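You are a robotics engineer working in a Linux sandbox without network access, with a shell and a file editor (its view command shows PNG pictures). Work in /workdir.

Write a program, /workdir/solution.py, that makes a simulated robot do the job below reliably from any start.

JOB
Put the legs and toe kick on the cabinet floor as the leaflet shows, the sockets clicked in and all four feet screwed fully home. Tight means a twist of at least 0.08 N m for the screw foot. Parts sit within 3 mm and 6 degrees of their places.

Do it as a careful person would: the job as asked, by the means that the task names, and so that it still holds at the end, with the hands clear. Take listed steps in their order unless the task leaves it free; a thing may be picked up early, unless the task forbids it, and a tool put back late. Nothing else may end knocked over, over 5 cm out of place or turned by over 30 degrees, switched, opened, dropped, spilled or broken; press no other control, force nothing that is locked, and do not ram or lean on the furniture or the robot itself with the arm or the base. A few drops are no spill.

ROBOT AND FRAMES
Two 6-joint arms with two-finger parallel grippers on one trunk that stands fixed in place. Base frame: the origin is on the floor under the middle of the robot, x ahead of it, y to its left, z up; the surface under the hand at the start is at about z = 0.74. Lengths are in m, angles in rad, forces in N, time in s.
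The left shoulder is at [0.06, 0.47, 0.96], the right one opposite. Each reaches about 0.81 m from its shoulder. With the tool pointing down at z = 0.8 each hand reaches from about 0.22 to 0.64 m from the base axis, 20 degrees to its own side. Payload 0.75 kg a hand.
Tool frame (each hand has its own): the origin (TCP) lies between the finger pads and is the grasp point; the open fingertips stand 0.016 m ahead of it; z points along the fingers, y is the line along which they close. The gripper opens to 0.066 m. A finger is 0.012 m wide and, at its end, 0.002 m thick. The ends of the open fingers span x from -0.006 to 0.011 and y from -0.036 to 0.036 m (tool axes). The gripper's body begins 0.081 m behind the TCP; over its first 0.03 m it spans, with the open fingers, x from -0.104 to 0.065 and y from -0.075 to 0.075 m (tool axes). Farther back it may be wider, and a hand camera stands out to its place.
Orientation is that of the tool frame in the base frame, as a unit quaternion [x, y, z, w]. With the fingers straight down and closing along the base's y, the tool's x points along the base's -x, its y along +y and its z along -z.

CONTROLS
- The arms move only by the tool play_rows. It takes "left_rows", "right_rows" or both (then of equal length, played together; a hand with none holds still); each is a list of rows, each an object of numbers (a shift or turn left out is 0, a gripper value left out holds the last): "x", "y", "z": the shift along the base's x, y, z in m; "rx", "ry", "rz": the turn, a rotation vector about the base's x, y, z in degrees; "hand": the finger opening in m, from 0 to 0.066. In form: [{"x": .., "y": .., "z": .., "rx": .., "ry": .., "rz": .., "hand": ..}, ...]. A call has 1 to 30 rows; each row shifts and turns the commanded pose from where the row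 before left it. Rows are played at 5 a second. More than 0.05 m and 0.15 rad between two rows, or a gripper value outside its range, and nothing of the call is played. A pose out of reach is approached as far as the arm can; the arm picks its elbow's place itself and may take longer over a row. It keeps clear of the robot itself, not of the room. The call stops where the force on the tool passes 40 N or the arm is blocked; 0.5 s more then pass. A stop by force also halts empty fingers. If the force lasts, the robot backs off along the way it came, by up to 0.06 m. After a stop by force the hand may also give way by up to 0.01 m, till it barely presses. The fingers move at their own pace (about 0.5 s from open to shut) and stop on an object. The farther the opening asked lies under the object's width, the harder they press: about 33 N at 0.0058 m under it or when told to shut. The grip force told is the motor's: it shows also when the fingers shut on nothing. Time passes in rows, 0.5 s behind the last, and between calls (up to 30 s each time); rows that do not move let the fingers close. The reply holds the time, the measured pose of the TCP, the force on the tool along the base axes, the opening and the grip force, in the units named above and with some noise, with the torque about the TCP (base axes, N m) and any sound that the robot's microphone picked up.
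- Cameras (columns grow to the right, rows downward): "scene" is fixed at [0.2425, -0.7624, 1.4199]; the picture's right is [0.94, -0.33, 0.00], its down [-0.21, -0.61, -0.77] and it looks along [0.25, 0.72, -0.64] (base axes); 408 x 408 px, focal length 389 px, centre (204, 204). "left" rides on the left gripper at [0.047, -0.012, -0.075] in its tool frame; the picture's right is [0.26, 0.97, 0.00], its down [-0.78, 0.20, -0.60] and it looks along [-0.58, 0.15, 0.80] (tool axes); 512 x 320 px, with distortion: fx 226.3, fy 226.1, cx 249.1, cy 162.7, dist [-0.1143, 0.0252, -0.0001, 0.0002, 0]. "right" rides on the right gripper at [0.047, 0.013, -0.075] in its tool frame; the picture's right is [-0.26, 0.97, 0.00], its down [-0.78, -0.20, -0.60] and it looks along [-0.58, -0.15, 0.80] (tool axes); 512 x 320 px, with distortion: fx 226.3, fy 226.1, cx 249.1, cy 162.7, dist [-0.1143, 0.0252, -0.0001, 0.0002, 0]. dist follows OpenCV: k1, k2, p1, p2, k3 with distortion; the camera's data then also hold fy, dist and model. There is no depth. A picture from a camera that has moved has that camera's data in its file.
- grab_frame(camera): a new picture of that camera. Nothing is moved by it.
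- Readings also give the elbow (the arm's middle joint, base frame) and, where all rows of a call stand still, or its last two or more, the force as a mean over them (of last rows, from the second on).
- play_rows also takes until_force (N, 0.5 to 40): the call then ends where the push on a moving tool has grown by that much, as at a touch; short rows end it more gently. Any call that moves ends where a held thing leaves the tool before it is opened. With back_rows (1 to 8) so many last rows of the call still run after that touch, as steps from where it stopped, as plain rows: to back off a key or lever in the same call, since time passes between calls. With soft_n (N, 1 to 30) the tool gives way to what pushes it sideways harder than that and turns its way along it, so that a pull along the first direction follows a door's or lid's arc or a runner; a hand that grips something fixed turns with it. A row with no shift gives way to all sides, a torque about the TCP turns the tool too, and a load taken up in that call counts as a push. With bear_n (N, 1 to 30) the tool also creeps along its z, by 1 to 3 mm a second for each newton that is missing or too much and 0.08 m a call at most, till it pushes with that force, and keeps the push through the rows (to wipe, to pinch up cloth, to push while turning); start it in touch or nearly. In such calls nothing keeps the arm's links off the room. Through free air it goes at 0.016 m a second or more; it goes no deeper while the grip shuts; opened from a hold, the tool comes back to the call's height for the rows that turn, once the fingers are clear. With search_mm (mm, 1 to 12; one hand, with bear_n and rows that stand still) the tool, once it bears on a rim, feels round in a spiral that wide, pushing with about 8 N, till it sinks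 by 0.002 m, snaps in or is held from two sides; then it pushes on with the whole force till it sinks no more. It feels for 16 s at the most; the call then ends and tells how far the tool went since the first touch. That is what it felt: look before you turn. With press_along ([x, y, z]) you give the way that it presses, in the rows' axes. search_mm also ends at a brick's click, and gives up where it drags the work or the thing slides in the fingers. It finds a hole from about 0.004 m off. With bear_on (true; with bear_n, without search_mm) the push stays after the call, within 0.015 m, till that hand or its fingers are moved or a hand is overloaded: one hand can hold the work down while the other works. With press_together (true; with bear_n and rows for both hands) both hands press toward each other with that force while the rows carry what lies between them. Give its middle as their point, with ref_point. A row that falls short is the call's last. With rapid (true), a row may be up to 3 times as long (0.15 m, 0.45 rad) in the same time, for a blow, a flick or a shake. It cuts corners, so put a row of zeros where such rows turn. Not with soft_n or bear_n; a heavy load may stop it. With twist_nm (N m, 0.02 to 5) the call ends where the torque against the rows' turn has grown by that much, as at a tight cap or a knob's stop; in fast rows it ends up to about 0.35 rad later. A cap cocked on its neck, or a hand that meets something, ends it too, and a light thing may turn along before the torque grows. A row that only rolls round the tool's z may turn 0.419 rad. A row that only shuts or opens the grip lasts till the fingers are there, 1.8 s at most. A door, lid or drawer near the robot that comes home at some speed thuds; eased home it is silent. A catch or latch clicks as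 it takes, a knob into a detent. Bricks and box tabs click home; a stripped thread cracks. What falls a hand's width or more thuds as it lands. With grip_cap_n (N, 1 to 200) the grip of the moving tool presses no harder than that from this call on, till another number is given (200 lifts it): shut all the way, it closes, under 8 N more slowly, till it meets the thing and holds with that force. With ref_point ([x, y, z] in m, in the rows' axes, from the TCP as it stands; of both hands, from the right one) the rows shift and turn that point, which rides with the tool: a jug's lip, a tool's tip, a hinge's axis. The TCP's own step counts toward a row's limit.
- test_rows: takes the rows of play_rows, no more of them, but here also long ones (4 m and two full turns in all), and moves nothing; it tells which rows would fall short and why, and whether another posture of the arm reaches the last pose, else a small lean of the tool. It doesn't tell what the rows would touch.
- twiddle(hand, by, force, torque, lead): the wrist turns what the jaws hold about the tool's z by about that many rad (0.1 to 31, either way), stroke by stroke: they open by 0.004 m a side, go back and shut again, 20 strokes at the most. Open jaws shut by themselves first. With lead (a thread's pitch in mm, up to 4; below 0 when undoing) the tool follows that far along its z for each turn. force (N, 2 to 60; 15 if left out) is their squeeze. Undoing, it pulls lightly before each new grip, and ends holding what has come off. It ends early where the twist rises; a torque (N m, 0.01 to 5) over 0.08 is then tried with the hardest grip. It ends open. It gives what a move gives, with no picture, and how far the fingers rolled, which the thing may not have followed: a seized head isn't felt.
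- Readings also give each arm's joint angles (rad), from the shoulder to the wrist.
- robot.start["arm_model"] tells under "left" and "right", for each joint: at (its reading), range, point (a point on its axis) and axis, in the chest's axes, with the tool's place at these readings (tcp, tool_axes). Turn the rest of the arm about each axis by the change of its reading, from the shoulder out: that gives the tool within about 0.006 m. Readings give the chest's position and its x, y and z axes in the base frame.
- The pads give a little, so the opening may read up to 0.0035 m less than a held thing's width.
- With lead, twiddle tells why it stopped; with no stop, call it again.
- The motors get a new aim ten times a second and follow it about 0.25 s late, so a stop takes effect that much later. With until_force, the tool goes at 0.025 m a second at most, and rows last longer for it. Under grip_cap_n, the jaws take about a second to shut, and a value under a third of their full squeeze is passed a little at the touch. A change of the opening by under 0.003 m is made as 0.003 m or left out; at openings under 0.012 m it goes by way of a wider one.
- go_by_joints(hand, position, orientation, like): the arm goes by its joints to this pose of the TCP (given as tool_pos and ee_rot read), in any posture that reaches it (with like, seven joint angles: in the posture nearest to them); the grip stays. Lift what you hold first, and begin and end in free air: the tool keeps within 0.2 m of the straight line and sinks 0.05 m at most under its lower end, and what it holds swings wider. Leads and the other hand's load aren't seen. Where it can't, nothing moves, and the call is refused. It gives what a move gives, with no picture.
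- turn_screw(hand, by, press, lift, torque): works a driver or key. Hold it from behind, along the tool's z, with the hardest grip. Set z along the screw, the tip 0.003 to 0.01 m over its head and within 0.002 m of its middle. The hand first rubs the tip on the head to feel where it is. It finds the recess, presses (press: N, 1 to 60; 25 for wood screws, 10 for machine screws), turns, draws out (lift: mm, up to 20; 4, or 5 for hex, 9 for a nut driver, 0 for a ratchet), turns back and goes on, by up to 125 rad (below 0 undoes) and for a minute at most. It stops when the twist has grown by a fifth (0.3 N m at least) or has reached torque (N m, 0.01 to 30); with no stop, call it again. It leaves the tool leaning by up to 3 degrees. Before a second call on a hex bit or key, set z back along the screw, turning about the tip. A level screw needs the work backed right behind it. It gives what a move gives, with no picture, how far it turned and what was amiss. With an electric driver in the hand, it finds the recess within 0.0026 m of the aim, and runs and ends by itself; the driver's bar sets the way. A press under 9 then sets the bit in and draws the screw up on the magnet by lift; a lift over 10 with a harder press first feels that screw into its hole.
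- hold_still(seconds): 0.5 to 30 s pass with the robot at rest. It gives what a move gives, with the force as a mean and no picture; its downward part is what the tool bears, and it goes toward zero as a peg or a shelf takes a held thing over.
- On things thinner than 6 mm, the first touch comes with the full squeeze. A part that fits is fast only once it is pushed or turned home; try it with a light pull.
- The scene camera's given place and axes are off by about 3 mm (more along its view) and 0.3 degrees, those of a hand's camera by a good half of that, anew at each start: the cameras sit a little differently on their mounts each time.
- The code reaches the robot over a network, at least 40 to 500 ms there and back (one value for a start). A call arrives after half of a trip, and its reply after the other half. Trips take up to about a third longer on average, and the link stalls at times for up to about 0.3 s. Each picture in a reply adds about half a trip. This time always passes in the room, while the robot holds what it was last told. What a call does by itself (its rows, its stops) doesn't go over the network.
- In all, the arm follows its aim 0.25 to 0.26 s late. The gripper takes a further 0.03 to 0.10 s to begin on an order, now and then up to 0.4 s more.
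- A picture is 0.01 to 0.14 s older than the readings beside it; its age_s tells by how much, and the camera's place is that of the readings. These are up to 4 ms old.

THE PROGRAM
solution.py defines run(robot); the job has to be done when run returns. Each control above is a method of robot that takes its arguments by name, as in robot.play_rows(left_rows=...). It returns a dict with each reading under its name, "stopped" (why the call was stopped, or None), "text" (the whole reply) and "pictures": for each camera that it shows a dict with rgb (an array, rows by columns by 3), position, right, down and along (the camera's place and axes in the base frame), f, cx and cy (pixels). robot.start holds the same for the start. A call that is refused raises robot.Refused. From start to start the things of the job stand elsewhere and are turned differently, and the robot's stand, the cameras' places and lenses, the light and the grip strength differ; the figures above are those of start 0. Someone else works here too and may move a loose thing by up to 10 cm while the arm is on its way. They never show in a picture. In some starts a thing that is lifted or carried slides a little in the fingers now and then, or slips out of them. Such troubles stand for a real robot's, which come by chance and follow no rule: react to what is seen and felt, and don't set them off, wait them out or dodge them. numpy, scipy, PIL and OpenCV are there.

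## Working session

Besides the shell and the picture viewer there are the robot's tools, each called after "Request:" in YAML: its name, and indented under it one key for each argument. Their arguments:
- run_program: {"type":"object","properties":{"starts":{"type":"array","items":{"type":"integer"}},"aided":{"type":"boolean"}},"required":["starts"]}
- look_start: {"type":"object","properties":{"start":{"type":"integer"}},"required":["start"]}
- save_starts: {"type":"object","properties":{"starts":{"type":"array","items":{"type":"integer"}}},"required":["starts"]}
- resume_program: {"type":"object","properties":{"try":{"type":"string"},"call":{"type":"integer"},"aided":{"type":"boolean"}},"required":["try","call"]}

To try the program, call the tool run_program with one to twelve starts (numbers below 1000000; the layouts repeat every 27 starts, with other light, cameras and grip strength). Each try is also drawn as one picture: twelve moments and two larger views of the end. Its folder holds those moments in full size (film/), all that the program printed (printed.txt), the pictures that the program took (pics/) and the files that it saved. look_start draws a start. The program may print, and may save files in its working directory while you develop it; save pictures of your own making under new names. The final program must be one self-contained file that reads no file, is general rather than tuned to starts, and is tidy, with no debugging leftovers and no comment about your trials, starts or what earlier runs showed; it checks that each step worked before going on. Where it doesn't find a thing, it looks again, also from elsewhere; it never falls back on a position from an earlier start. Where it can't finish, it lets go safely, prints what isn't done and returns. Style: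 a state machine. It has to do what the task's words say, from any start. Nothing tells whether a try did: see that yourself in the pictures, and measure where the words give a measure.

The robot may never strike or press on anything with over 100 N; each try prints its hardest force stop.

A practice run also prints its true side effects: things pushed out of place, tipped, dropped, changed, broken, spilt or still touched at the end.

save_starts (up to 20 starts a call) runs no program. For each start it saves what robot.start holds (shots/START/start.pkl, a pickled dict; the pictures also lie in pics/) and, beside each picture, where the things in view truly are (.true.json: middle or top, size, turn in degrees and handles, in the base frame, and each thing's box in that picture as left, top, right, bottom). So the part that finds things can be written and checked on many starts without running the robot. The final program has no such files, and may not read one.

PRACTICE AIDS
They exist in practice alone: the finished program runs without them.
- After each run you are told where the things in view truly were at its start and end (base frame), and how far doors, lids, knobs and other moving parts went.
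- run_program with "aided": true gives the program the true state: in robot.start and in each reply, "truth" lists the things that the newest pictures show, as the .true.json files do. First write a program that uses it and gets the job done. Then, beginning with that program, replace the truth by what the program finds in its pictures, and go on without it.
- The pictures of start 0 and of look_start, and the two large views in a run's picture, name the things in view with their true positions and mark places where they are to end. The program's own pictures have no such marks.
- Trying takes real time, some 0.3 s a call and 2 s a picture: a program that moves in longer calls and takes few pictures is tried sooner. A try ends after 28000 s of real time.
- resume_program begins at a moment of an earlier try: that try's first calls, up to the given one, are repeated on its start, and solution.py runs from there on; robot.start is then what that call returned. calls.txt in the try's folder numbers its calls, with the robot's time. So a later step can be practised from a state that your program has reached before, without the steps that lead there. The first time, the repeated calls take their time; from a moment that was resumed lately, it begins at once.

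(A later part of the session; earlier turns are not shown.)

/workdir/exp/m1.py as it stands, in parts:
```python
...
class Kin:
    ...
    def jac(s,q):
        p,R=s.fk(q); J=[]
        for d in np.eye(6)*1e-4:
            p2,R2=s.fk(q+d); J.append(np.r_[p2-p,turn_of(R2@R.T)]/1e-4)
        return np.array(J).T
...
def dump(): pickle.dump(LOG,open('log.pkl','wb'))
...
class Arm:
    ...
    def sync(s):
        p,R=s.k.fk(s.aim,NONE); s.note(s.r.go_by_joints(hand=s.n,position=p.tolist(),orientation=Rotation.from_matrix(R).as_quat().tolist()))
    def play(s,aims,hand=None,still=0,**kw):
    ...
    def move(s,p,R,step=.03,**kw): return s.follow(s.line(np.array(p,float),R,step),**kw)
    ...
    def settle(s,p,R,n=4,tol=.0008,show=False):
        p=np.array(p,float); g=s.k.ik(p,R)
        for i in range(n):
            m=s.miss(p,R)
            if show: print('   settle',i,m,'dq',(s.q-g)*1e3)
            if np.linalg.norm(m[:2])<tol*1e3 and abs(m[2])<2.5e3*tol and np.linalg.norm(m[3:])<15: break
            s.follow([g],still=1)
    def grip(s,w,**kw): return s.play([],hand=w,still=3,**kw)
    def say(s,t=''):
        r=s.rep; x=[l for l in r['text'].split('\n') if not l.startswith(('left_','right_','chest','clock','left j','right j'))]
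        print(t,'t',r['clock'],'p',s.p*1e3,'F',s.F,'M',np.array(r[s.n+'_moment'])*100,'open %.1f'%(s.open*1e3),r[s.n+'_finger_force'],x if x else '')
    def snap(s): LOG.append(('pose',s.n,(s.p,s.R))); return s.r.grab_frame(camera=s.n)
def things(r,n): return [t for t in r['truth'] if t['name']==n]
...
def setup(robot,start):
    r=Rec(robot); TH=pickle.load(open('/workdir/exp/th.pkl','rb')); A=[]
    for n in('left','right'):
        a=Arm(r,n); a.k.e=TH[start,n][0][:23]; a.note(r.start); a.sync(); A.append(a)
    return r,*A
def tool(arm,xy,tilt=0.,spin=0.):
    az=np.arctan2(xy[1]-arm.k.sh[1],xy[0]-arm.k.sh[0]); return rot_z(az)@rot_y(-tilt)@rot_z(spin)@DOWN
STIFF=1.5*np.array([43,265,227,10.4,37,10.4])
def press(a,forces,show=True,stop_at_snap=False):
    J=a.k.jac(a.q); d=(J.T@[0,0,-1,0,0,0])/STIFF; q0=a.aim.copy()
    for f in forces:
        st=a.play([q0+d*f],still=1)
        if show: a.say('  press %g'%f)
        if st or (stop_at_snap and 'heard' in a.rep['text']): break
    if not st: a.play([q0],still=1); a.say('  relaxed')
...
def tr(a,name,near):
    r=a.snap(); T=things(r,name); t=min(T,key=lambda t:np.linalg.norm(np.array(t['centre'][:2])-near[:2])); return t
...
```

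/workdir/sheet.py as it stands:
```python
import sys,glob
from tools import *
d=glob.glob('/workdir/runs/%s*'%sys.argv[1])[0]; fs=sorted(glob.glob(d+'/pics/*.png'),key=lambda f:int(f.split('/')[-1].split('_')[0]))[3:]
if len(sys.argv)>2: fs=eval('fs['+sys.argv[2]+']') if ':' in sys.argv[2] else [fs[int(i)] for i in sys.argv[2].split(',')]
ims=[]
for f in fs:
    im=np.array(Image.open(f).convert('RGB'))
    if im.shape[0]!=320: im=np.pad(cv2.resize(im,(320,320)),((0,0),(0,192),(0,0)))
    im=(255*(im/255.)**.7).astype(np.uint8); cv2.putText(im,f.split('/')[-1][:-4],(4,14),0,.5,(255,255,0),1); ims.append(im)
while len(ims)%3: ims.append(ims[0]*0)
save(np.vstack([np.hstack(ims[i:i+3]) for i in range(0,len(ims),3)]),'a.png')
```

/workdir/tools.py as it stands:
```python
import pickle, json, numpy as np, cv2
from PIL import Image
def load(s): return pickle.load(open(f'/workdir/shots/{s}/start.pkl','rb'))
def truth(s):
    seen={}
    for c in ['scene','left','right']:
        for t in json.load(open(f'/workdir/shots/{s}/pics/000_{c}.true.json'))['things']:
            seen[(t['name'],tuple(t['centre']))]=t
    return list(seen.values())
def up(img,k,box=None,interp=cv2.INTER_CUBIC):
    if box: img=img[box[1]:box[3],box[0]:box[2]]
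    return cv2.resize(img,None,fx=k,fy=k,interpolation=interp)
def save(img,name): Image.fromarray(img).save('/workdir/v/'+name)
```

Request:
run_program:
  starts: [0]
  aided: true

```text
start 0: the program ran to its end; ended at 382 s after 116 calls; force stops 0; side effects: none; picture: runs/009_start0/film.png
truly, at the start (base frame, m): cabinet floor middle [0.408, 0.037, 0.749], turned -101.0 degrees; cabinet leg middle [0.629, 0.429, 0.782], turned -72.0 degrees; cabinet leg middle [0.47, 0.452, 0.782], turned -34.0 degrees; cabinet leg middle [0.721, -0.28, 0.782], turned -111.0 degrees; cabinet leg middle [0.453, -0.429, 0.782], turned 62.0 degrees; toe kick middle [0.617, 0.027, 0.781], turned 88.0 degrees; leg socket middle [0.403, 0.329, 0.76], turned 139.0 degrees; leg socket middle [0.627, 0.292, 0.76], turned 30.0 degrees; leg socket middle [0.302, 0.388, 0.76], turned -102.0 degrees; leg socket middle [0.511, 0.27, 0.76], turned -166.0 degrees; screw foot middle [0.532, -0.268, 0.757], turned -169.0 degrees; screw foot middle [0.332, -0.361, 0.757], turned -41.0 degrees; screw foot middle [0.413, -0.222, 0.757], turned -118.0 degrees; screw foot middle [0.329, -0.244, 0.757], turned -93.0 degrees
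truly, at the end (base frame, m): cabinet floor middle [0.41, 0.033, 0.749], turned -101.0 degrees; cabinet leg middle [0.629, 0.429, 0.782], turned -72.0 degrees; cabinet leg middle [0.382, 0.151, 0.806], turned -103.0 degrees; cabinet leg middle [0.721, -0.28, 0.782], turned -111.0 degrees; cabinet leg middle [0.453, -0.429, 0.782], turned 62.0 degrees; toe kick middle [0.617, 0.027, 0.781], turned 88.0 degrees; leg socket middle [0.383, 0.151, 0.768], turned 115.0 degrees; leg socket middle [0.627, 0.292, 0.76], turned 30.0 degrees; leg socket middle [0.511, 0.27, 0.76], turned -166.0 degrees; screw foot middle [0.532, -0.268, 0.757], turned -169.0 degrees; screw foot middle [0.332, -0.361, 0.757], turned -41.0 degrees; screw foot middle [0.382, 0.151, 0.854], turned 7.0 degrees; screw foot middle [0.329, -0.244, 0.757], turned -93.0 degrees; leaflet middle [0.802, 0.056, 0.873], turned -87.0 degrees
839, 0.873]}
twiddle t 185.0 p [379.5 151.3 847.8] F [ 2.7 -1.3  3.2] M [-4.  2.  2.] open 66.1 0.1 ['fingers rolled: 3.142', 'strokes: 3']
{'name': 'screw foot', 'centre': [0.382, 0.153, 0.855], 'size': [0.048, 0.048, 0.034], 'yaw': 100.0, 'tilt': 0, 'foot_top_z': [0.838, 0.872]}
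twiddle t 257.1 p [379.3 150.3 825.6] F [ 0.6 -0.5  4.2] M [23.  5. -4.] open 66.1 0.1 ['fingers rolled: 1.484', 'strokes: 4']
{'name': 'screw foot', 'centre': [0.382, 0.153, 0.854], 'size': [0.048, 0.048, 0.034], 'yaw': 14.0, 'tilt': 0, 'foot_top_z': [0.837, 0.871]}
twiddle t 323.8 p [380.6 148.8 801.5] F [ 2.8 -2.4  7.3] M [40. 18. 11.] open 38.1 16.7 ['fingers rolled: 0.017', 'strokes: 2', 'stopped: the grip shut on nothing']
{'name': 'screw foot', 'centre': [0.378, 0.148, 0.855], 'size': [0.048, 0.048, 0.034], 'yaw': 17.0, 'tilt': 3, 'foot_top_z': [0.836, 0.874]}
twiddle t 326.8 p [380.5 148.8 801.6] F [ 4.6 -4.2  7.7] M [44. 13. 15.] open 37.8 16.3 ['fingers rolled: 0.0', 'strokes: 0', 'stopped: the jaws are shut, and hold nothing']
{'name': 'screw foot', 'centre': [0.378, 0.148, 0.855], 'size': [0.048, 0.048, 0.034], 'yaw': 17.0, 'tilt': 3, 'foot_top_z': [0.836, 0.874]}
twiddle t 329.8 p [380.5 148.8 801.6] F [ 4.9 -4.6  8.2] M [43. 16. 15.] open 37.8 16.4 ['fingers rolled: 0.0', 'strokes: 0', 'stopped: the jaws are shut, and hold nothing']
{'name': 'screw foot', 'centre': [0.378, 0.148, 0.855], 'size': [0.048, 0.048, 0.034], 'yaw': 17.0, 'tilt': 3, 'foot_top_z': [0.836, 0.874]}
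twiddle t 332.9 p [380.5 148.7 801.7] F [-5.2  5.4  4.5] M [-21. -44.   8.] open 37.8 16.5 ['fingers rolled: 0.0', 'strokes: 0', 'stopped: the jaws are shut, and hold nothing']
{'name': 'screw foot', 'centre': [0.378, 0.148, 0.855], 'size': [0.048, 0.048, 0.034], 'yaw': 17.0, 'tilt': 3, 'foot_top_z': [0.836, 0.874]}
twiddle t 335.9 p [380.4 148.7 801.7] F [-5.3  5.5  4.3] M [-21. -46.   7.] open 37.8 17.2 ['fingers rolled: 0.0', 'strokes: 0', 'stopped: the jaws are shut, and hold nothing']
{'name': 'screw foot', 'centre': [0.378, 0.148, 0.855], 'size': [0.048, 0.048, 0.034], 'yaw': 17.0, 'tilt': 3, 'foot_top_z': [0.836, 0.874]}
twiddle t 380.9 p [383.2 141.7 830.4] F [-5.4  5.3 -1.5] M [-33. -28.   2.] open 66.1 0.1 ['stopped: the force on the tool changed by as much as was asked; the commanded pose is now the measured one', 'fingers rolled: 0.0', 'strokes: 1']
{'name': 'screw foot', 'centre': [0.382, 0.151, 0.854], 'size': [0.048, 0.048, 0.034], 'yaw': 7.0, 'tilt': 0, 'foot_top_z': [0.837, 0.871]}
```

```bash
cd /workdir && head -42 runs/009_start0/printed.txt | sed "s/'size': \[[^]]*\], //" | cut -c1-260; python sheet.py 009 3:18
```

```text
[[379.9 154.5]
 [337.9 -61.4]
 [507.5 129.7]
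 [465.5 -86.2]]
grip t 13.7 p [ 412.5 -222.   770. ] F [-3.6 -1.6  5.2] M [ 28. -27.  -5.] open 46.2 33.6 
over t 27.2 p [348.9   0.  795.9] F [-11.9 -20.4   0.6] M [ 30. -26.   6.] open 46.2 32.9 
set t 28.5 p [351.1   2.5 789.8] F [2.6 4.6 4.5] M [-26.  25.   2.] open 46.2 33.1 
{'name': 'screw foot', 'centre': [0.352, 0.003, 0.775], 'yaw': -95.0, 'tilt': 0, 'foot_top_z': [0.758, 0.792]}
grip t 48.9 p [401.  329.6 774.1] F [-3.1  1.   3.3] M [-15. -47.   4.] open 38.8 33.2 
over t 57.9 p [382.1 154.9 797.6] F [ 0.2 -2.8  5.5] M [23. 40.  7.] open 38.8 33.1 
in t 59.6 p [382.5 154.5 791.8] F [-0.1  1.1 20.4] M [39. 26. -2.] open 38.8 33.3 
  press 5 t 61.0 p [382.7 154.4 791.7] F [ 1.8 -1.9 22.4] M [ 39.  16. -11.] open 38.8 32.7 
  press 10 t 62.3 p [381.8 154.8 790.5] F [ 1.1 -1.  24.6] M [ 47.   5. -12.] open 38.8 33.2 
  press 15 t 63.6 p [379.  155.7 786.6] F [-1.4  1.4 21.3] M [9. 4. 2.] open 38.8 33.1 
  press 20 t 65.0 p [378.9 156.2 785.3] F [-2.1  0.2 22.4] M [ 6. 19. -4.] open 38.5 32.5 
  press 25 t 66.3 p [378.9 156.6 784.9] F [-6.6  5.6 24.4] M [-50. -23.   0.] open 38.5 32.8 
  press 30 t 67.6 p [378.9 156.8 784.9] F [-3.1  2.9 28.8] M [-6. -1. -5.] open 38.5 32.6 
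  relaxed t 68.9 p [378.8 156.6 784.8] F [-8.4  8.2  9.8] M [-37.  -7.   5.] open 38.5 32.5 
{'name': 'leg socket', 'centre': [0.382, 0.153, 0.769], 'yaw': 114.0, 'tilt': 0, 'foot_top_z': [0.748, 0.789]} [{'name': 'cabinet floor', 'centre': [0.41, 0.035, 0.749], 'size': [0.304, 0.24, 0.018], 'yaw': -101.0, 'tilt': 0, 'foot_top_z': [0.74, 0.758]}]
grip t 85.1 p [469.5 452.2 808.6] F [ 2.7 -0.3  6.8] M [19. 32. -4.] open 30.8 33.4 
over t 94.5 p [381.7 153.1 864.7] F [ 0.7 -0.9  6.5] M [24. 32.  2.] open 30.8 33.5 
{'name': 'cabinet leg', 'centre': [0.382, 0.153, 0.838], 'yaw': -77.0, 'tilt': 1, 'foot_top_z': [0.796, 0.881]}
leg 0.855 t 96.4 p [381.9 153.  854.4] F [ 0.7 -0.2  5.9] M [20. 35.  0.] open 30.8 32.5 
leg 0.85 t 97.8 p [381.6 152.  850.1] F [ 2.2 -1.2  6. ] M [37. 20. -2.] open 30.8 32.8 
leg 0.845 t 99.1 p [381.9 153.1 845.2] F [ 1.  -2.2  6.5] M [31. 24. -8.] open 30.8 32.8 
leg 0.84 t 100.5 p [381.  154.4 839.4] F [-5.3  5.6  4.4] M [12. 22.  5.] open 30.8 33.3 
leg 0.835 t 101.8 p [382.  152.7 834.6] F [ 2.  -0.2  5.9] M [46. 25. -3.] open 30.8 33.2 
  press 5 t 103.1 p [381.7 152.9 833.1] F [0.3 0.3 8.8] M [46. 18. -3.] open 30.8 32.9 
  press 10 t 104.5 p [382.  152.7 832.9] F [-3.4  5.4  9.4] M [-20. -41.   3.] open 30.8 33.5 
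  press 15 t 105.8 p [382.  152.8 832.9] F [ 0.3  0.8 12.1] M [ 19. -25.  -6.] open 30.8 32.6 
  press 20 t 107.1 p [382.  152.8 832.7] F [-0.1  3.4 15. ] M [-26. -40.   3.] open 30.8 33.4 
  press 25 t 108.4 p [381.8 152.9 831.8] F [-4.3  5.5 17.8] M [ -2. -60.  -8.] open 30.8 32.7 ['heard: snap']
  relaxed t 109.7 p [381.7 152.6 832.3] F [-10.5  11.8  -0.5] M [-21. -38.  -1.] open 30.8 32.7 
{'name': 'cabinet leg', 'centre': [0.382, 0.153, 0.806], 'yaw': -76.0, 'tilt': 0, 'foot_top_z': [0.763, 0.848]}
grip t 126.9 p [353.8  -1.5 786.4] F [ 2.5 -3.3 -0.9] M [26. 12. -2.] open 45.8 32.7 
over t 139.7 p [380.8 151.7 882.4] F [ 1.5 -1.8  3.8] M [-28. -21.   4.] open 45.8 32.7 
{'name': 'screw foot', 'centre': [0.38, 0.152, 0.872], 'yaw': -81.0, 'tilt': 1, 'foot_top_z': [0.854, 0.889]}
foot 0.03 t 141.7 p [383.3 154.4 879. ] F [-0.5 -0.9  5.6] M [21. 33.  4.] open 45.8 33.3 
foot 0.026 t 143.0 p [381.8 153.1 873.7] F [ 2.7 -0.2  5.8] M [34. 26. -9.] open 45.8 32.8 
foot 0.022 t 144.3 p [382.2 152.5 870.1] F [ 2.  -1.2  6.6] M [21. 31.  3.] open 45.8 33.1 
foot 0.018 t 145.6 p [381.8 152.8 866.6] F [ 3.5 -3.2  8.3] M [25. 41. -2.] open 45.8 32.8 
{'name': 'screw foot', 'centre': [0.381, 0.153, 0.856], 'yaw': -81.0, 'tilt': 1, 'foot_top_z': [0.839, 0.873]}
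```

View /workdir/v/a.png

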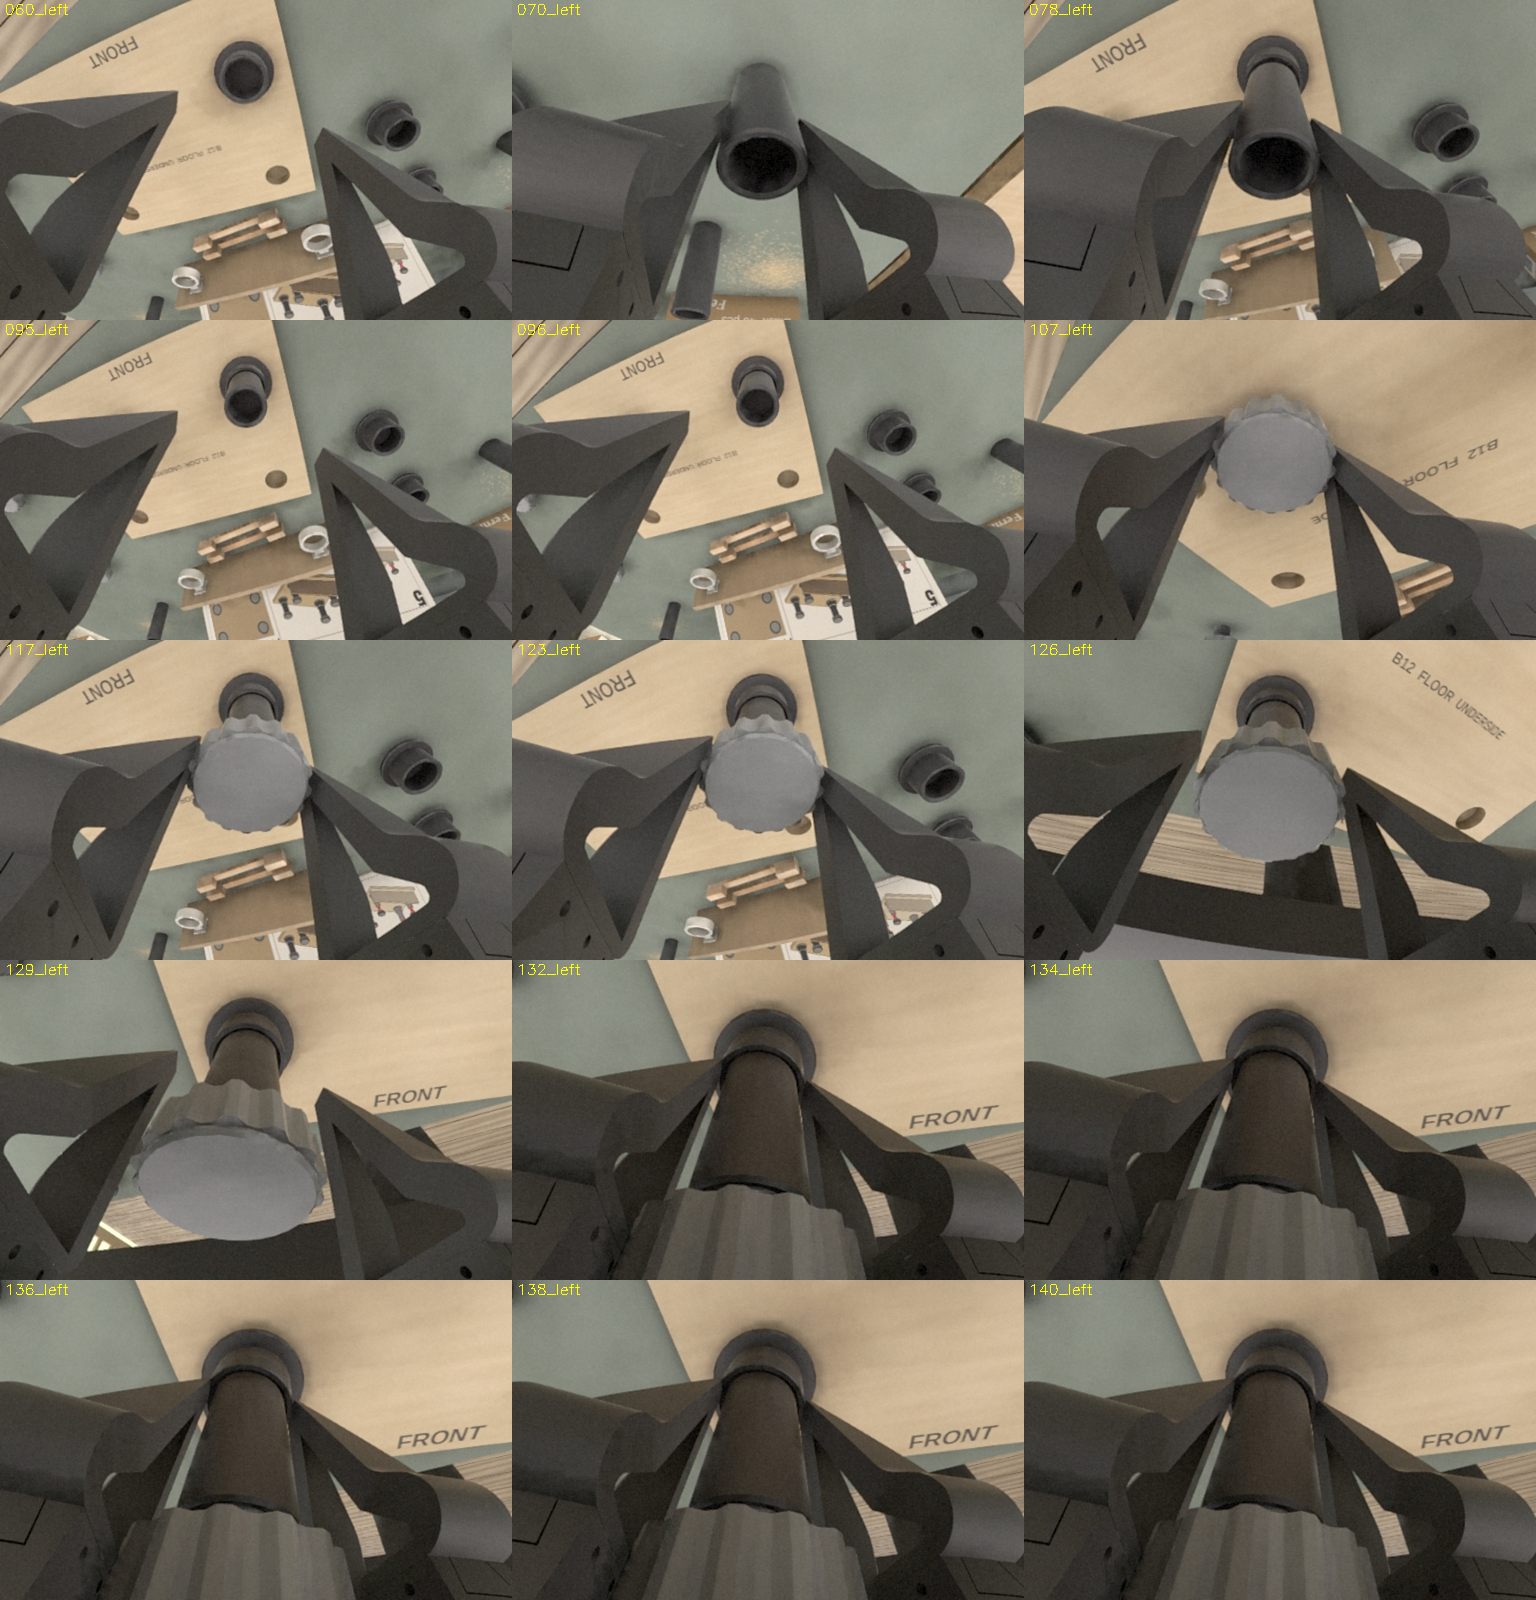

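```bash
cd /workdir && sed -n '88,104p' runs/009_start0/calls.txt | cut -c1-150; python -c "
import pickle
L=pickle.load(open('runs/009_start0/log.pkl','rb'))
for e in [e for e in L if e[0]=='twiddle'][:2]: print(e[2]['text'][-500:])
"
sed -i 's/^STIFF=1.5\*/STIFF=.75*/' exp/m1.py
cat > exp/e7.py <<'E'
def run(robot):
    try:
        r,L,Rr=setup(robot,0); h=np.array([.382,.153]); top=.848
        R=tool(L,h); L.settle([*h,.885],R); L.move([*h,.875],R); L.settle([*h,.87],R); L.move([*h,.865],R,still=1); L.say('on'); t=tr(L,'screw foot',h); print(t['centre'],t['yaw'],t['foot_top_z'])
        for k in range(5):
            a0=L.aim.copy()
            for i in range(8):
                a=L.aim.copy(); a[5]+=.3; L.play([a],still=1); lag=(L.aim-L.q)[5]; print('  ',k,i,'lag %.0f'%(lag*1e3),'Mz',L.rep['left_moment'][2],'Fz',L.F[2],'z %.1f'%(L.p[2]*1e3),'heard' in L.rep['text'])
                if lag>.04: break
            q=L.snap(); t=min(things(q,'screw foot'),key=lambda t:-t['centre'][2]); print(t['centre'],t['yaw'],t['foot_top_z'],[(x['yaw']) for n in('cabinet leg','leg socket','cabinet floor') for x in things(q,n) if np.linalg.norm(x['centre'][:2]-h)<.15])
            if lag>.04: break
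            L.grip(.062); L.play([a0]); L.settle([*h,.865],R,n=2); L.grip(0.)
        for i in range(8):
            a=L.aim.copy(); a[5]+=.025; L.play([a],still=1); lag=(L.aim-L.q)[5]; print('  more',i,'lag %.0f'%(lag*1e3),'q6 %.3f'%L.q[5],'Mz',L.rep['left_moment'][2],'heard' in L.rep['text'])
            q=L.snap(); t=min(things(q,'screw foot'),key=lambda t:-t['centre'][2]); print(t['centre'],t['yaw'],t['foot_top_z'],[(x['yaw']) for n in('cabinet leg','leg socket','cabinet floor') for x in things(q,n) if np.linalg.norm(x['centre'][:2]-h)<.15])
    finally: dump()
E
cat exp/m1.py exp/e7.py > solution.py
```

```text
88 131.8 s play_rows
89 133.1 s play_rows
90 134.4 s play_rows
91 135.7 s play_rows
92 137.0 s play_rows
93 138.3 s play_rows
94 139.7 s play_rows
95 140.1 s grab_frame
96 141.7 s play_rows
97 143.0 s play_rows
98 144.3 s play_rows
99 145.6 s play_rows
100 146.0 s grab_frame
101 185.0 s twiddle
102 185.4 s grab_frame
103 257.1 s twiddle
104 257.6 s grab_frame
 0.333, 1.195]
right_tool_pos: [0.2979, -0.3484, 1.0074]
right_ee_rot: [0.028, 0.999, 0.012, 0.019]
right_contact_force: [1.1, 0.2, -0.4]
right_mean force: [0.47, 0.04, -0.02]
right_moment: [0.0, -0.01, 0.01]
right_opening: 0.0661
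right_finger_force: 0.1
right_joint angles: [0.471, -0.314, 0.0, 2.077, 0.003, 1.337, 0.525]
right_elbow: [0.0281, -0.486, 1.2641]
chest position: [0.0001, -0.0001, 0.9601]
chest axes: [[1.0, 0.0, 0.0], [0.0, 1.0, 0.0], [0.0, 0.0, 1.0]]
fingers rolled: 3.142
strokes: 3
, 0.3241, 1.1849]
right_tool_pos: [0.2978, -0.3484, 1.0075]
right_ee_rot: [0.028, 0.999, 0.012, 0.02]
right_contact_force: [0.8, 1.0, 0.2]
right_mean force: [0.1, 0.17, 0.14]
right_moment: [0.03, 0.02, 0.03]
right_opening: 0.0661
right_finger_force: 0.0
right_joint angles: [0.471, -0.316, 0.0, 2.077, 0.003, 1.337, 0.525]
right_elbow: [0.0281, -0.4872, 1.2639]
chest position: [0.0001, -0.0001, 0.9601]
chest axes: [[1.0, 0.0, 0.0], [0.0, 1.0, 0.0], [0.0, 0.0, 1.0]]
fingers rolled: 1.484
strokes: 4
```

Request:
resume_program:
  try: "009_start0"
  call: 95
  aided: true

```text
start 0: the program ran to its end; ended at 291 s after 95 calls; force stops 0; side effects: cl foot2 is still touched; picture: runs/010_start0/film.png
truly, at the start (base frame, m): cabinet floor middle [0.408, 0.037, 0.749], turned -101.0 degrees; cabinet leg middle [0.629, 0.429, 0.782], turned -72.0 degrees; cabinet leg middle [0.47, 0.452, 0.782], turned -34.0 degrees; cabinet leg middle [0.721, -0.28, 0.782], turned -111.0 degrees; cabinet leg middle [0.453, -0.429, 0.782], turned 62.0 degrees; toe kick middle [0.617, 0.027, 0.781], turned 88.0 degrees; leg socket middle [0.403, 0.329, 0.76], turned 139.0 degrees; leg socket middle [0.627, 0.292, 0.76], turned 30.0 degrees; leg socket middle [0.302, 0.388, 0.76], turned -102.0 degrees; leg socket middle [0.511, 0.27, 0.76], turned -166.0 degrees; screw foot middle [0.532, -0.268, 0.757], turned -169.0 degrees; screw foot middle [0.332, -0.361, 0.757], turned -41.0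 degrees; screw foot middle [0.413, -0.222, 0.757], turned -118.0 degrees; screw foot middle [0.329, -0.244, 0.757], turned -93.0 degrees
truly, at the end (base frame, m): cabinet floor middle [0.412, 0.035, 0.749], turned -102.0 degrees; cabinet leg middle [0.629, 0.429, 0.782], turned -72.0 degrees; cabinet leg middle [0.386, 0.152, 0.806], turned -176.0 degrees; cabinet leg middle [0.721, -0.28, 0.782], turned -111.0 degrees; cabinet leg middle [0.453, -0.429, 0.782], turned 62.0 degrees; toe kick middle [0.617, 0.027, 0.781], turned 88.0 degrees; leg socket middle [0.386, 0.153, 0.768], turned 115.0 degrees; leg socket middle [0.627, 0.292, 0.76], turned 30.0 degrees; leg socket middle [0.511, 0.27, 0.76], turned -166.0 degrees; screw foot middle [0.532, -0.268, 0.757], turned -169.0 degrees; screw foot middle [0.332, -0.361, 0.757], turned -41.0 degrees; screw foot middle [0.386, 0.151, 0.854], turned -59.0 degrees; screw foot middle [0.329, -0.244, 0.757], turned -93.0 degrees; leaflet middle [0.802, 0.056, 0.873], turned -87.0 degrees
0.872] [-84.0, 115.0, -101.0]
   1 0 lag 3 Mz 0.05 Fz 1.4 z 866.8 False
   1 1 lag 8 Mz 0.05 Fz 2.8 z 866.8 False
   1 2 lag 6 Mz 0.08 Fz 2.4 z 866.9 False
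   1 3 lag 8 Mz 0.08 Fz 1.6 z 867.0 False
   1 4 lag 3 Mz 0.02 Fz 0.5 z 866.8 False
   1 5 lag 2 Mz 0.01 Fz -0.3 z 866.8 False
   1 6 lag 6 Mz 0.06 Fz 2.7 z 866.1 False
   1 7 lag 5 Mz 0.02 Fz 3.8 z 865.9 False
[0.383, 0.152, 0.855] 4.0 [0.838, 0.873] [139.0, 115.0, -101.0]
   2 0 lag 6 Mz 0.08 Fz -1.0 z 864.4 False
   2 1 lag 5 Mz 0.08 Fz 1.1 z 864.6 False
   2 2 lag 5 Mz 0.02 Fz 0.5 z 864.9 False
   2 3 lag 5 Mz 0.06 Fz -9.5 z 865.5 False
   2 4 lag -0 Mz 0.05 Fz -6.0 z 866.0 False
   2 5 lag 2 Mz 0.02 Fz -6.5 z 866.2 False
   2 6 lag 8 Mz 0.05 Fz -7.6 z 866.6 False
   2 7 lag 3 Mz 0.03 Fz -5.0 z 867.2 False
[0.383, 0.153, 0.859] -133.0 [0.842, 0.876] [1.0, 115.0, -101.0]
   3 0 lag -1 Mz 0.06 Fz 1.9 z 864.1 False
   3 1 lag -2 Mz 0.08 Fz 1.7 z 864.1 False
   3 2 lag 1 Mz 0.07 Fz 3.7 z 863.9 False
   3 3 lag 1 Mz 0.0 Fz 3.8 z 863.8 False
   3 4 lag 4 Mz 0.06 Fz 2.7 z 863.9 False
   3 5 lag 7 Mz 0.06 Fz 3.1 z 863.9 False
   3 6 lag 8 Mz 0.11 Fz 3.1 z 863.6 False
   3 7 lag 11 Mz 0.08 Fz 3.6 z 863.4 False
[0.382, 0.154, 0.854] 89.0 [0.837, 0.872] [-36.0, 115.0, -101.0]
   4 0 lag 11 Mz 0.08 Fz 0.4 z 864.0 False
   4 1 lag -6 Mz 0.02 Fz -0.2 z 864.5 False
   4 2 lag 5 Mz 0.07 Fz -1.2 z 865.0 False
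   4 3 lag 2 Mz 0.03 Fz -2.2 z 865.5 False
   4 4 lag 7 Mz 0.08 Fz -7.0 z 865.9 False
   4 5 lag 7 Mz 0.06 Fz -7.4 z 865.1 False
   4 6 lag 7 Mz 0.09 Fz -6.6 z 865.7 False
   4 7 lag 3 Mz -0.01 Fz -4.9 z 865.7 False
[0.385, 0.153, 0.856] -48.0 [0.839, 0.874] [-173.0, 115.0, -102.0]
  more 0 lag -7 q6 0.101 Mz 0.04 False
[0.386, 0.152, 0.854] -49.0 [0.837, 0.871] [-173.0, 115.0, -102.0]
  more 1 lag -7 q6 0.126 Mz 0.04 False
[0.386, 0.152, 0.854] -51.0 [0.837, 0.871] [-174.0, 115.0, -102.0]
  more 2 lag -6 q6 0.150 Mz 0.01 False
[0.386, 0.152, 0.854] -52.0 [0.837, 0.871] [-174.0, 115.0, -102.0]
  more 3 lag -2 q6 0.170 Mz 0.08 False
[0.386, 0.151, 0.854] -53.0 [0.837, 0.872] [-175.0, 115.0, -102.0]
  more 4 lag 2 q6 0.192 Mz 0.0 False
[0.386, 0.151, 0.854] -55.0 [0.837, 0.872] [-175.0, 115.0, -102.0]
  more 5 lag 0 q6 0.218 Mz -0.03 False
[0.386, 0.151, 0.854] -56.0 [0.837, 0.872] [-175.0, 115.0, -102.0]
  more 6 lag 1 q6 0.243 Mz 0.01 False
[0.386, 0.151, 0.854] -58.0 [0.837, 0.872] [-175.0, 115.0, -102.0]
  more 7 lag -1 q6 0.270 Mz 0.01 False
[0.386, 0.151, 0.854] -59.0 [0.837, 0.872] [-176.0, 115.0, -102.0]
```

```bash
cd /workdir && python -c "
from tools import *
a=np.array(Image.open('runs/004_start0/pics/011_left.png').convert('RGB'))[::-1,::-1]; b=np.array(Image.open('runs/004_start0/pics/009_left.png').convert('RGB'))[::-1,::-1]
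save(np.vstack([up(a[80:],3),up(b[100:],3)]),'a.png')"; sed -n '62,76p' runs/009_start0/calls.txt | tr '\n' ';'
cat > exp/e8.py <<'E'
def st(a,h):
    q=a.snap(); print('     ',[(n[-4:],x['yaw'],x['centre']) for n in('screw foot','cabinet leg','leg socket','cabinet floor') for x in things(q,n) if np.linalg.norm(x['centre'][:2]-h)<(.15 if 'floor' in n else .02)])
def run(robot):
    try:
        r,L,Rr=setup(robot,0); h=np.array([.382,.153]); R=tool(L,h)
        L.settle([*h,.865],R); L.move([*h,.85],R); L.settle([*h,.84],R); L.move([*h,.833],R,still=1); L.say('in')
        press(L,[5,10,15,20,25,30,35,40]); st(L,h)
        L.sync(); L.settle([*h,.833],R)
        for z in (.836,.84,.845): L.move([*h,z],R,still=1); L.say('pull'); st(L,h)
        L.move([*h,.832],R,still=1)
        q0=L.aim.copy(); d=(L.k.jac(L.q).T@[0,0,-1,0,0,0])/STIFF
        for f in (0,5,10,20,28):
            q0[5]=L.aim[5]; L.play([q0+d*f],still=1); L.say('f %g'%f)
            for i in range(4):
                a=L.aim.copy(); a[5]+=.04; L.play([a],still=1); print('    lag %.0f'%((L.aim-L.q)[5]*1e3),'Mz',L.rep['left_moment'][2],end=';')
            st(L,h)
    finally: dump()
E
cat exp/m1.py exp/e8.py > solution.py
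```

```text
62 94.9 s grab_frame;63 96.4 s play_rows;64 97.8 s play_rows;65 99.1 s play_rows;66 100.5 s play_rows;67 101.8 s play_rows;68 103.1 s play_rows;69 104.5 s play_rows;70 105.8 s play_rows;71 107.1 s play_rows;72 108.4 s play_rows;73 109.7 s play_rows;74 111.4 s play_rows;75 113.1 s play_rows;76 113.5 s grab_frame;
```

View /workdir/v/a.png

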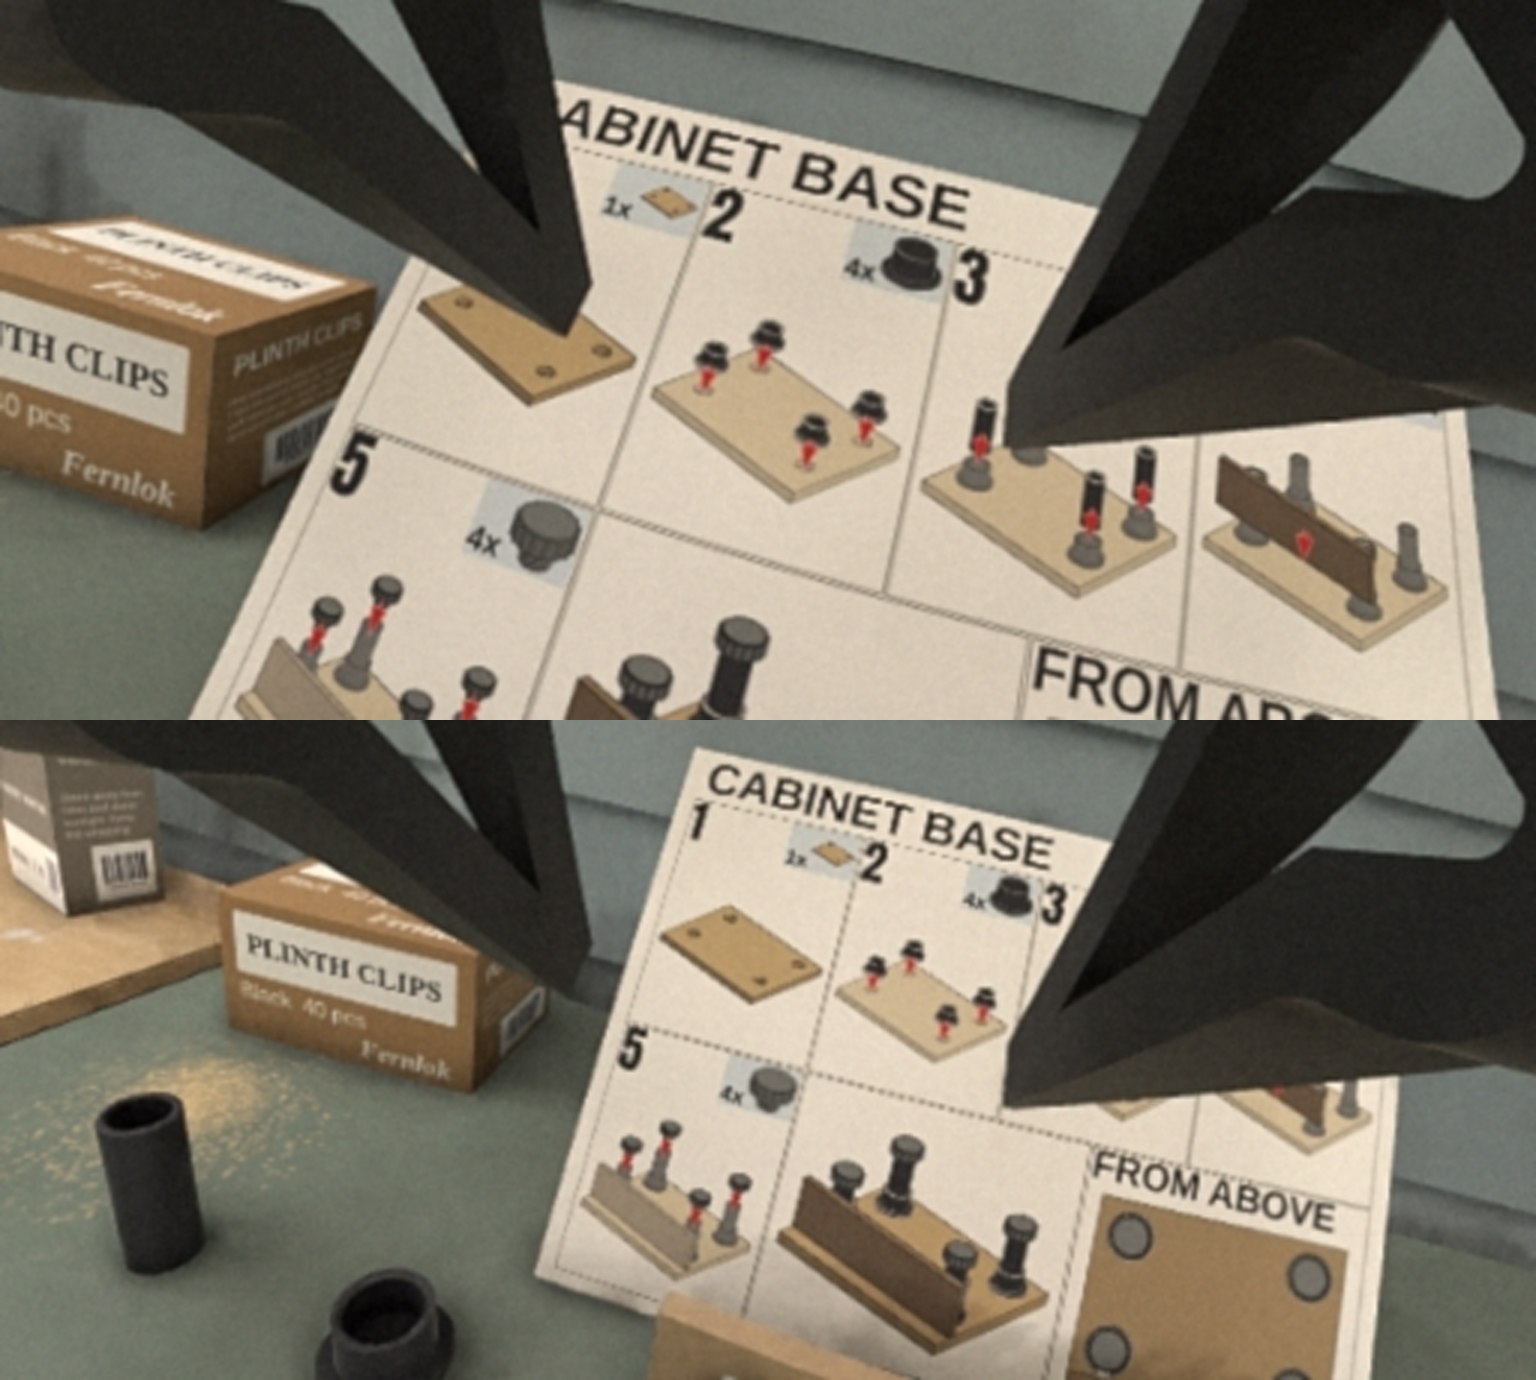

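Request:
resume_program:
  try: "009_start0"
  call: 62
  aided: true

```text
start 0: the program ran to its end; ended at 158 s after 53 calls; force stops 2, the hardest at 40 N; side effects: cl leg1 is still touched; picture: runs/011_start0/film.png
truly, at the start (base frame, m): cabinet floor middle [0.408, 0.037, 0.749], turned -101.0 degrees; cabinet leg middle [0.629, 0.429, 0.782], turned -72.0 degrees; cabinet leg middle [0.47, 0.452, 0.782], turned -34.0 degrees; cabinet leg middle [0.721, -0.28, 0.782], turned -111.0 degrees; cabinet leg middle [0.453, -0.429, 0.782], turned 62.0 degrees; toe kick middle [0.617, 0.027, 0.781], turned 88.0 degrees; leg socket middle [0.403, 0.329, 0.76], turned 139.0 degrees; leg socket middle [0.627, 0.292, 0.76], turned 30.0 degrees; leg socket middle [0.302, 0.388, 0.76], turned -102.0 degrees; leg socket middle [0.511, 0.27, 0.76], turned -166.0 degrees; screw foot middle [0.532, -0.268, 0.757], turned -169.0 degrees; screw foot middle [0.332, -0.361, 0.757], turned -41.0 degrees; screw foot middle [0.413, -0.222, 0.757], turned -118.0 degrees; screw foot middle [0.329, -0.244, 0.757], turned -93.0 degrees
truly, at the end (base frame, m): cabinet floor middle [0.409, 0.037, 0.749], turned -101.0 degrees; cabinet leg middle [0.629, 0.429, 0.782], turned -72.0 degrees; cabinet leg middle [0.38, 0.154, 0.806], turned -121.0 degrees; cabinet leg middle [0.721, -0.28, 0.782], turned -111.0 degrees; cabinet leg middle [0.453, -0.429, 0.782], turned 62.0 degrees; toe kick middle [0.617, 0.027, 0.781], turned 88.0 degrees; leg socket middle [0.381, 0.154, 0.768], turned 113.0 degrees; leg socket middle [0.627, 0.292, 0.76], turned 30.0 degrees; leg socket middle [0.511, 0.27, 0.76], turned -166.0 degrees; screw foot middle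 [0.532, -0.268, 0.757], turned -169.0 degrees; screw foot middle [0.332, -0.361, 0.757], turned -41.0 degrees; screw foot middle [0.353, 0.002, 0.775], turned -95.0 degrees; screw foot middle [0.329, -0.244, 0.757], turned -93.0 degrees; leaflet middle [0.802, 0.056, 0.873], turned -87.0 degrees
3.1 ['stops so far: 1, the hardest at 40 N']
      [(' leg', -76.0, [0.38, 0.154, 0.806]), ('cket', 113.0, [0.381, 0.154, 0.768]), ('loor', -101.0, [0.409, 0.036, 0.749])]
pull t 118.2 p [380.6 154.3 833.1] F [-2.8  0.4 -7.8] M [-47. -33.  13.] open 30.8 32.9 ['stops so far: 1, the hardest at 40 N']
      [(' leg', -76.0, [0.381, 0.155, 0.807]), ('cket', 113.0, [0.381, 0.154, 0.768]), ('loor', -101.0, [0.409, 0.036, 0.749])]
pull t 120.0 p [380.9 154.4 839.2] F [ 5.9 -5.8 -8.8] M [-30. -22.   3.] open 30.8 33.3 ['stops so far: 1, the hardest at 40 N']
      [(' leg', -76.0, [0.381, 0.154, 0.813]), ('cket', 113.0, [0.381, 0.154, 0.768]), ('loor', -101.0, [0.409, 0.037, 0.749])]
f 0 t 123.3 p [381.3 153.9 836.3] F [-1.3  0.5  4.9] M [38. 37. -3.] open 30.8 33.0 ['stops so far: 1, the hardest at 40 N']
    lag 4 Mz -0.02;    lag 1 Mz 0.0;    lag 6 Mz 0.05;    lag 4 Mz -0.02;      [(' leg', -84.0, [0.381, 0.154, 0.809]), ('cket', 113.0, [0.381, 0.154, 0.768]), ('loor', -101.0, [0.409, 0.036, 0.749])]
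f 5 t 130.4 p [380.9 154.1 832.5] F [-1.4  1.4  5.1] M [22. 24. -1.] open 30.8 33.0 ['stops so far: 1, the hardest at 40 N']
    lag 13 Mz 0.08;    lag 8 Mz 0.06;    lag 11 Mz 0.09;    lag 10 Mz 0.07;      [(' leg', -93.0, [0.381, 0.154, 0.806]), ('cket', 113.0, [0.381, 0.154, 0.768]), ('loor', -101.0, [0.409, 0.036, 0.749])]
f 10 t 137.6 p [381.  154.9 831.7] F [-1.1  2.5  8.4] M [-35. -50.  -3.] open 30.8 32.4 ['stops so far: 1, the hardest at 40 N']
    lag 3 Mz 0.07;    lag 13 Mz 0.12;    lag 10 Mz 0.11;    lag 9 Mz 0.05;      [(' leg', -102.0, [0.381, 0.155, 0.806]), ('cket', 113.0, [0.381, 0.154, 0.768]), ('loor', -101.0, [0.409, 0.036, 0.749])]
f 20 t 144.8 p [380.7 155.  831.6] F [ 10.3 -11.3  26.9] M [37.  6.  4.] open 30.8 33.4 ['stops so far: 1, the hardest at 40 N']
    lag 17 Mz 0.17;    lag 15 Mz 0.19;    lag 14 Mz 0.19;    lag 13 Mz 0.15;      [(' leg', -111.0, [0.38, 0.154, 0.806]), ('cket', 113.0, [0.381, 0.154, 0.768]), ('loor', -101.0, [0.409, 0.037, 0.749])]
f 28 t 152.3 p [380.2 154.8 831.3] F [-7.8  6.6 -2.7] M [-40. -31.   9.] open 30.8 33.2 ['stops so far: 2, the hardest at 40 N', 'stopped in row 2 (left hand): the force on the tool passed its limit at 40 N (the readings are from after the stop); the commanded pose is now the measured one']
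    lag 6 Mz -0.01;    lag 1 Mz 0.07;    lag -1 Mz 0.04;    lag -1 Mz 0.07;      [(' leg', -121.0, [0.38, 0.154, 0.806]), ('cket', 113.0, [0.381, 0.154, 0.768]), ('loor', -101.0, [0.409, 0.037, 0.749])]
```

```bash
cd /workdir && head -12 runs/011_start0/printed.txt | cut -c1-200
```

```text
in t 105.1 p [382.5 152.4 835.6] F [0.2 2.3 6.1] M [29. 39.  2.] open 30.8 33.2 
  press 5 t 106.6 p [382.2 152.8 833. ] F [ 1.  -1.1 11.8] M [11.  5. -3.] open 30.8 33.0 
  press 10 t 107.8 p [382.2 152.9 832.9] F [ 6.5 -3.8 16.1] M [21. 20. -2.] open 30.8 32.8 
  press 15 t 109.2 p [381.6 153.5 831.9] F [ 9.2 -7.9 22.9] M [41. -6. -8.] open 30.8 33.2 ['heard: snap']
  press 20 t 110.5 p [381.6 153.6 831.9] F [ 4.6 -3.6 26.6] M [ 16. -27. -13.] open 30.8 32.9 
  press 25 t 111.8 p [381.5 153.6 831.9] F [10.2 -8.3 33.9] M [ 26.   2. -14.] open 30.8 33.0 
  press 30 t 113.2 p [381.2 153.3 831.9] F [-4.7  5.2 -0.2] M [-27. -29.  -3.] open 30.8 33.4 ['stops so far: 1, the hardest at 40 N', 'stopped in row 2 (left hand): the force on the tool passed its l
      [(' leg', -76.0, [0.381, 0.153, 0.806]), ('cket', 113.0, [0.382, 0.153, 0.768]), ('loor', -101.0, [0.409, 0.036, 0.749])]
pull t 116.2 p [380.2 154.3 832.1] F [ 1.7 -3.6 -1.8] M [20.  5.  1.] open 30.8 33.1 ['stops so far: 1, the hardest at 40 N']
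      [(' leg', -76.0, [0.38, 0.154, 0.806]), ('cket', 113.0, [0.381, 0.154, 0.768]), ('loor', -101.0, [0.409, 0.036, 0.749])]
pull t 118.2 p [380.6 154.3 833.1] F [-2.8  0.4 -7.8] M [-47. -33.  13.] open 30.8 32.9 ['stops so far: 1, the hardest at 40 N']
      [(' leg', -76.0, [0.381, 0.155, 0.807]), ('cket', 113.0, [0.381, 0.154, 0.768]), ('loor', -101.0, [0.409, 0.036, 0.749])]
```

```bash
cd /workdir && cat > exp/e9.py <<'E'
def st(a,h):
    q=a.snap(); g=lambda n:[x for x in things(q,n) if np.linalg.norm(x['centre'][:2]-h)<(.15 if 'floor' in n else .02)][0]
    f,l,s,b=map(g,('screw foot','cabinet leg','leg socket','cabinet floor')); return 'foot %d leg %d rel %d z %s xy %s tilt %d sock %d floor %d'%(f['yaw'],l['yaw'],(f['yaw']-l['yaw'])%360,f['foot_top_z'],f['centre'][:2],f['tilt'],s['yaw'],b['yaw'])
def run(robot):
    try:
        r,L,Rr=setup(robot,0); h=np.array([.382,.153]); top=.848
        R=tool(L,h); L.settle([*h,.885],R); L.move([*h,.875],R); L.settle([*h,.87],R); L.move([*h,.865],R,still=1); L.say('on'); print(st(L,h))
        for k,f in enumerate((10,10,10,20,20,20,25)):
            a0=L.aim.copy(); d=(L.k.jac(L.q).T@[0,0,-1,0,0,0])/STIFF; L.play([a0+d*f],still=1)
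            for i in range(5):
                a=L.aim.copy(); a[5]+=.5; s=L.play([a],still=2); lag=(L.aim-L.q)[5]; print(k,i,'lag %.0f'%(lag*1e3),'Mz',L.rep['left_moment'][2],'Fz',L.F[2],'z %.1f'%(L.p[2]*1e3),'heard' in L.rep['text'],s is not None,st(L,h))
            a=a0.copy(); a[5]=L.aim[5]; L.play([a]); L.grip(.062); L.play([a0]); L.settle([*h,.865],R,n=2); L.grip(0.)
    finally: dump()
E
cat exp/m1.py exp/e9.py > solution.py
```

```text
(no output)
```

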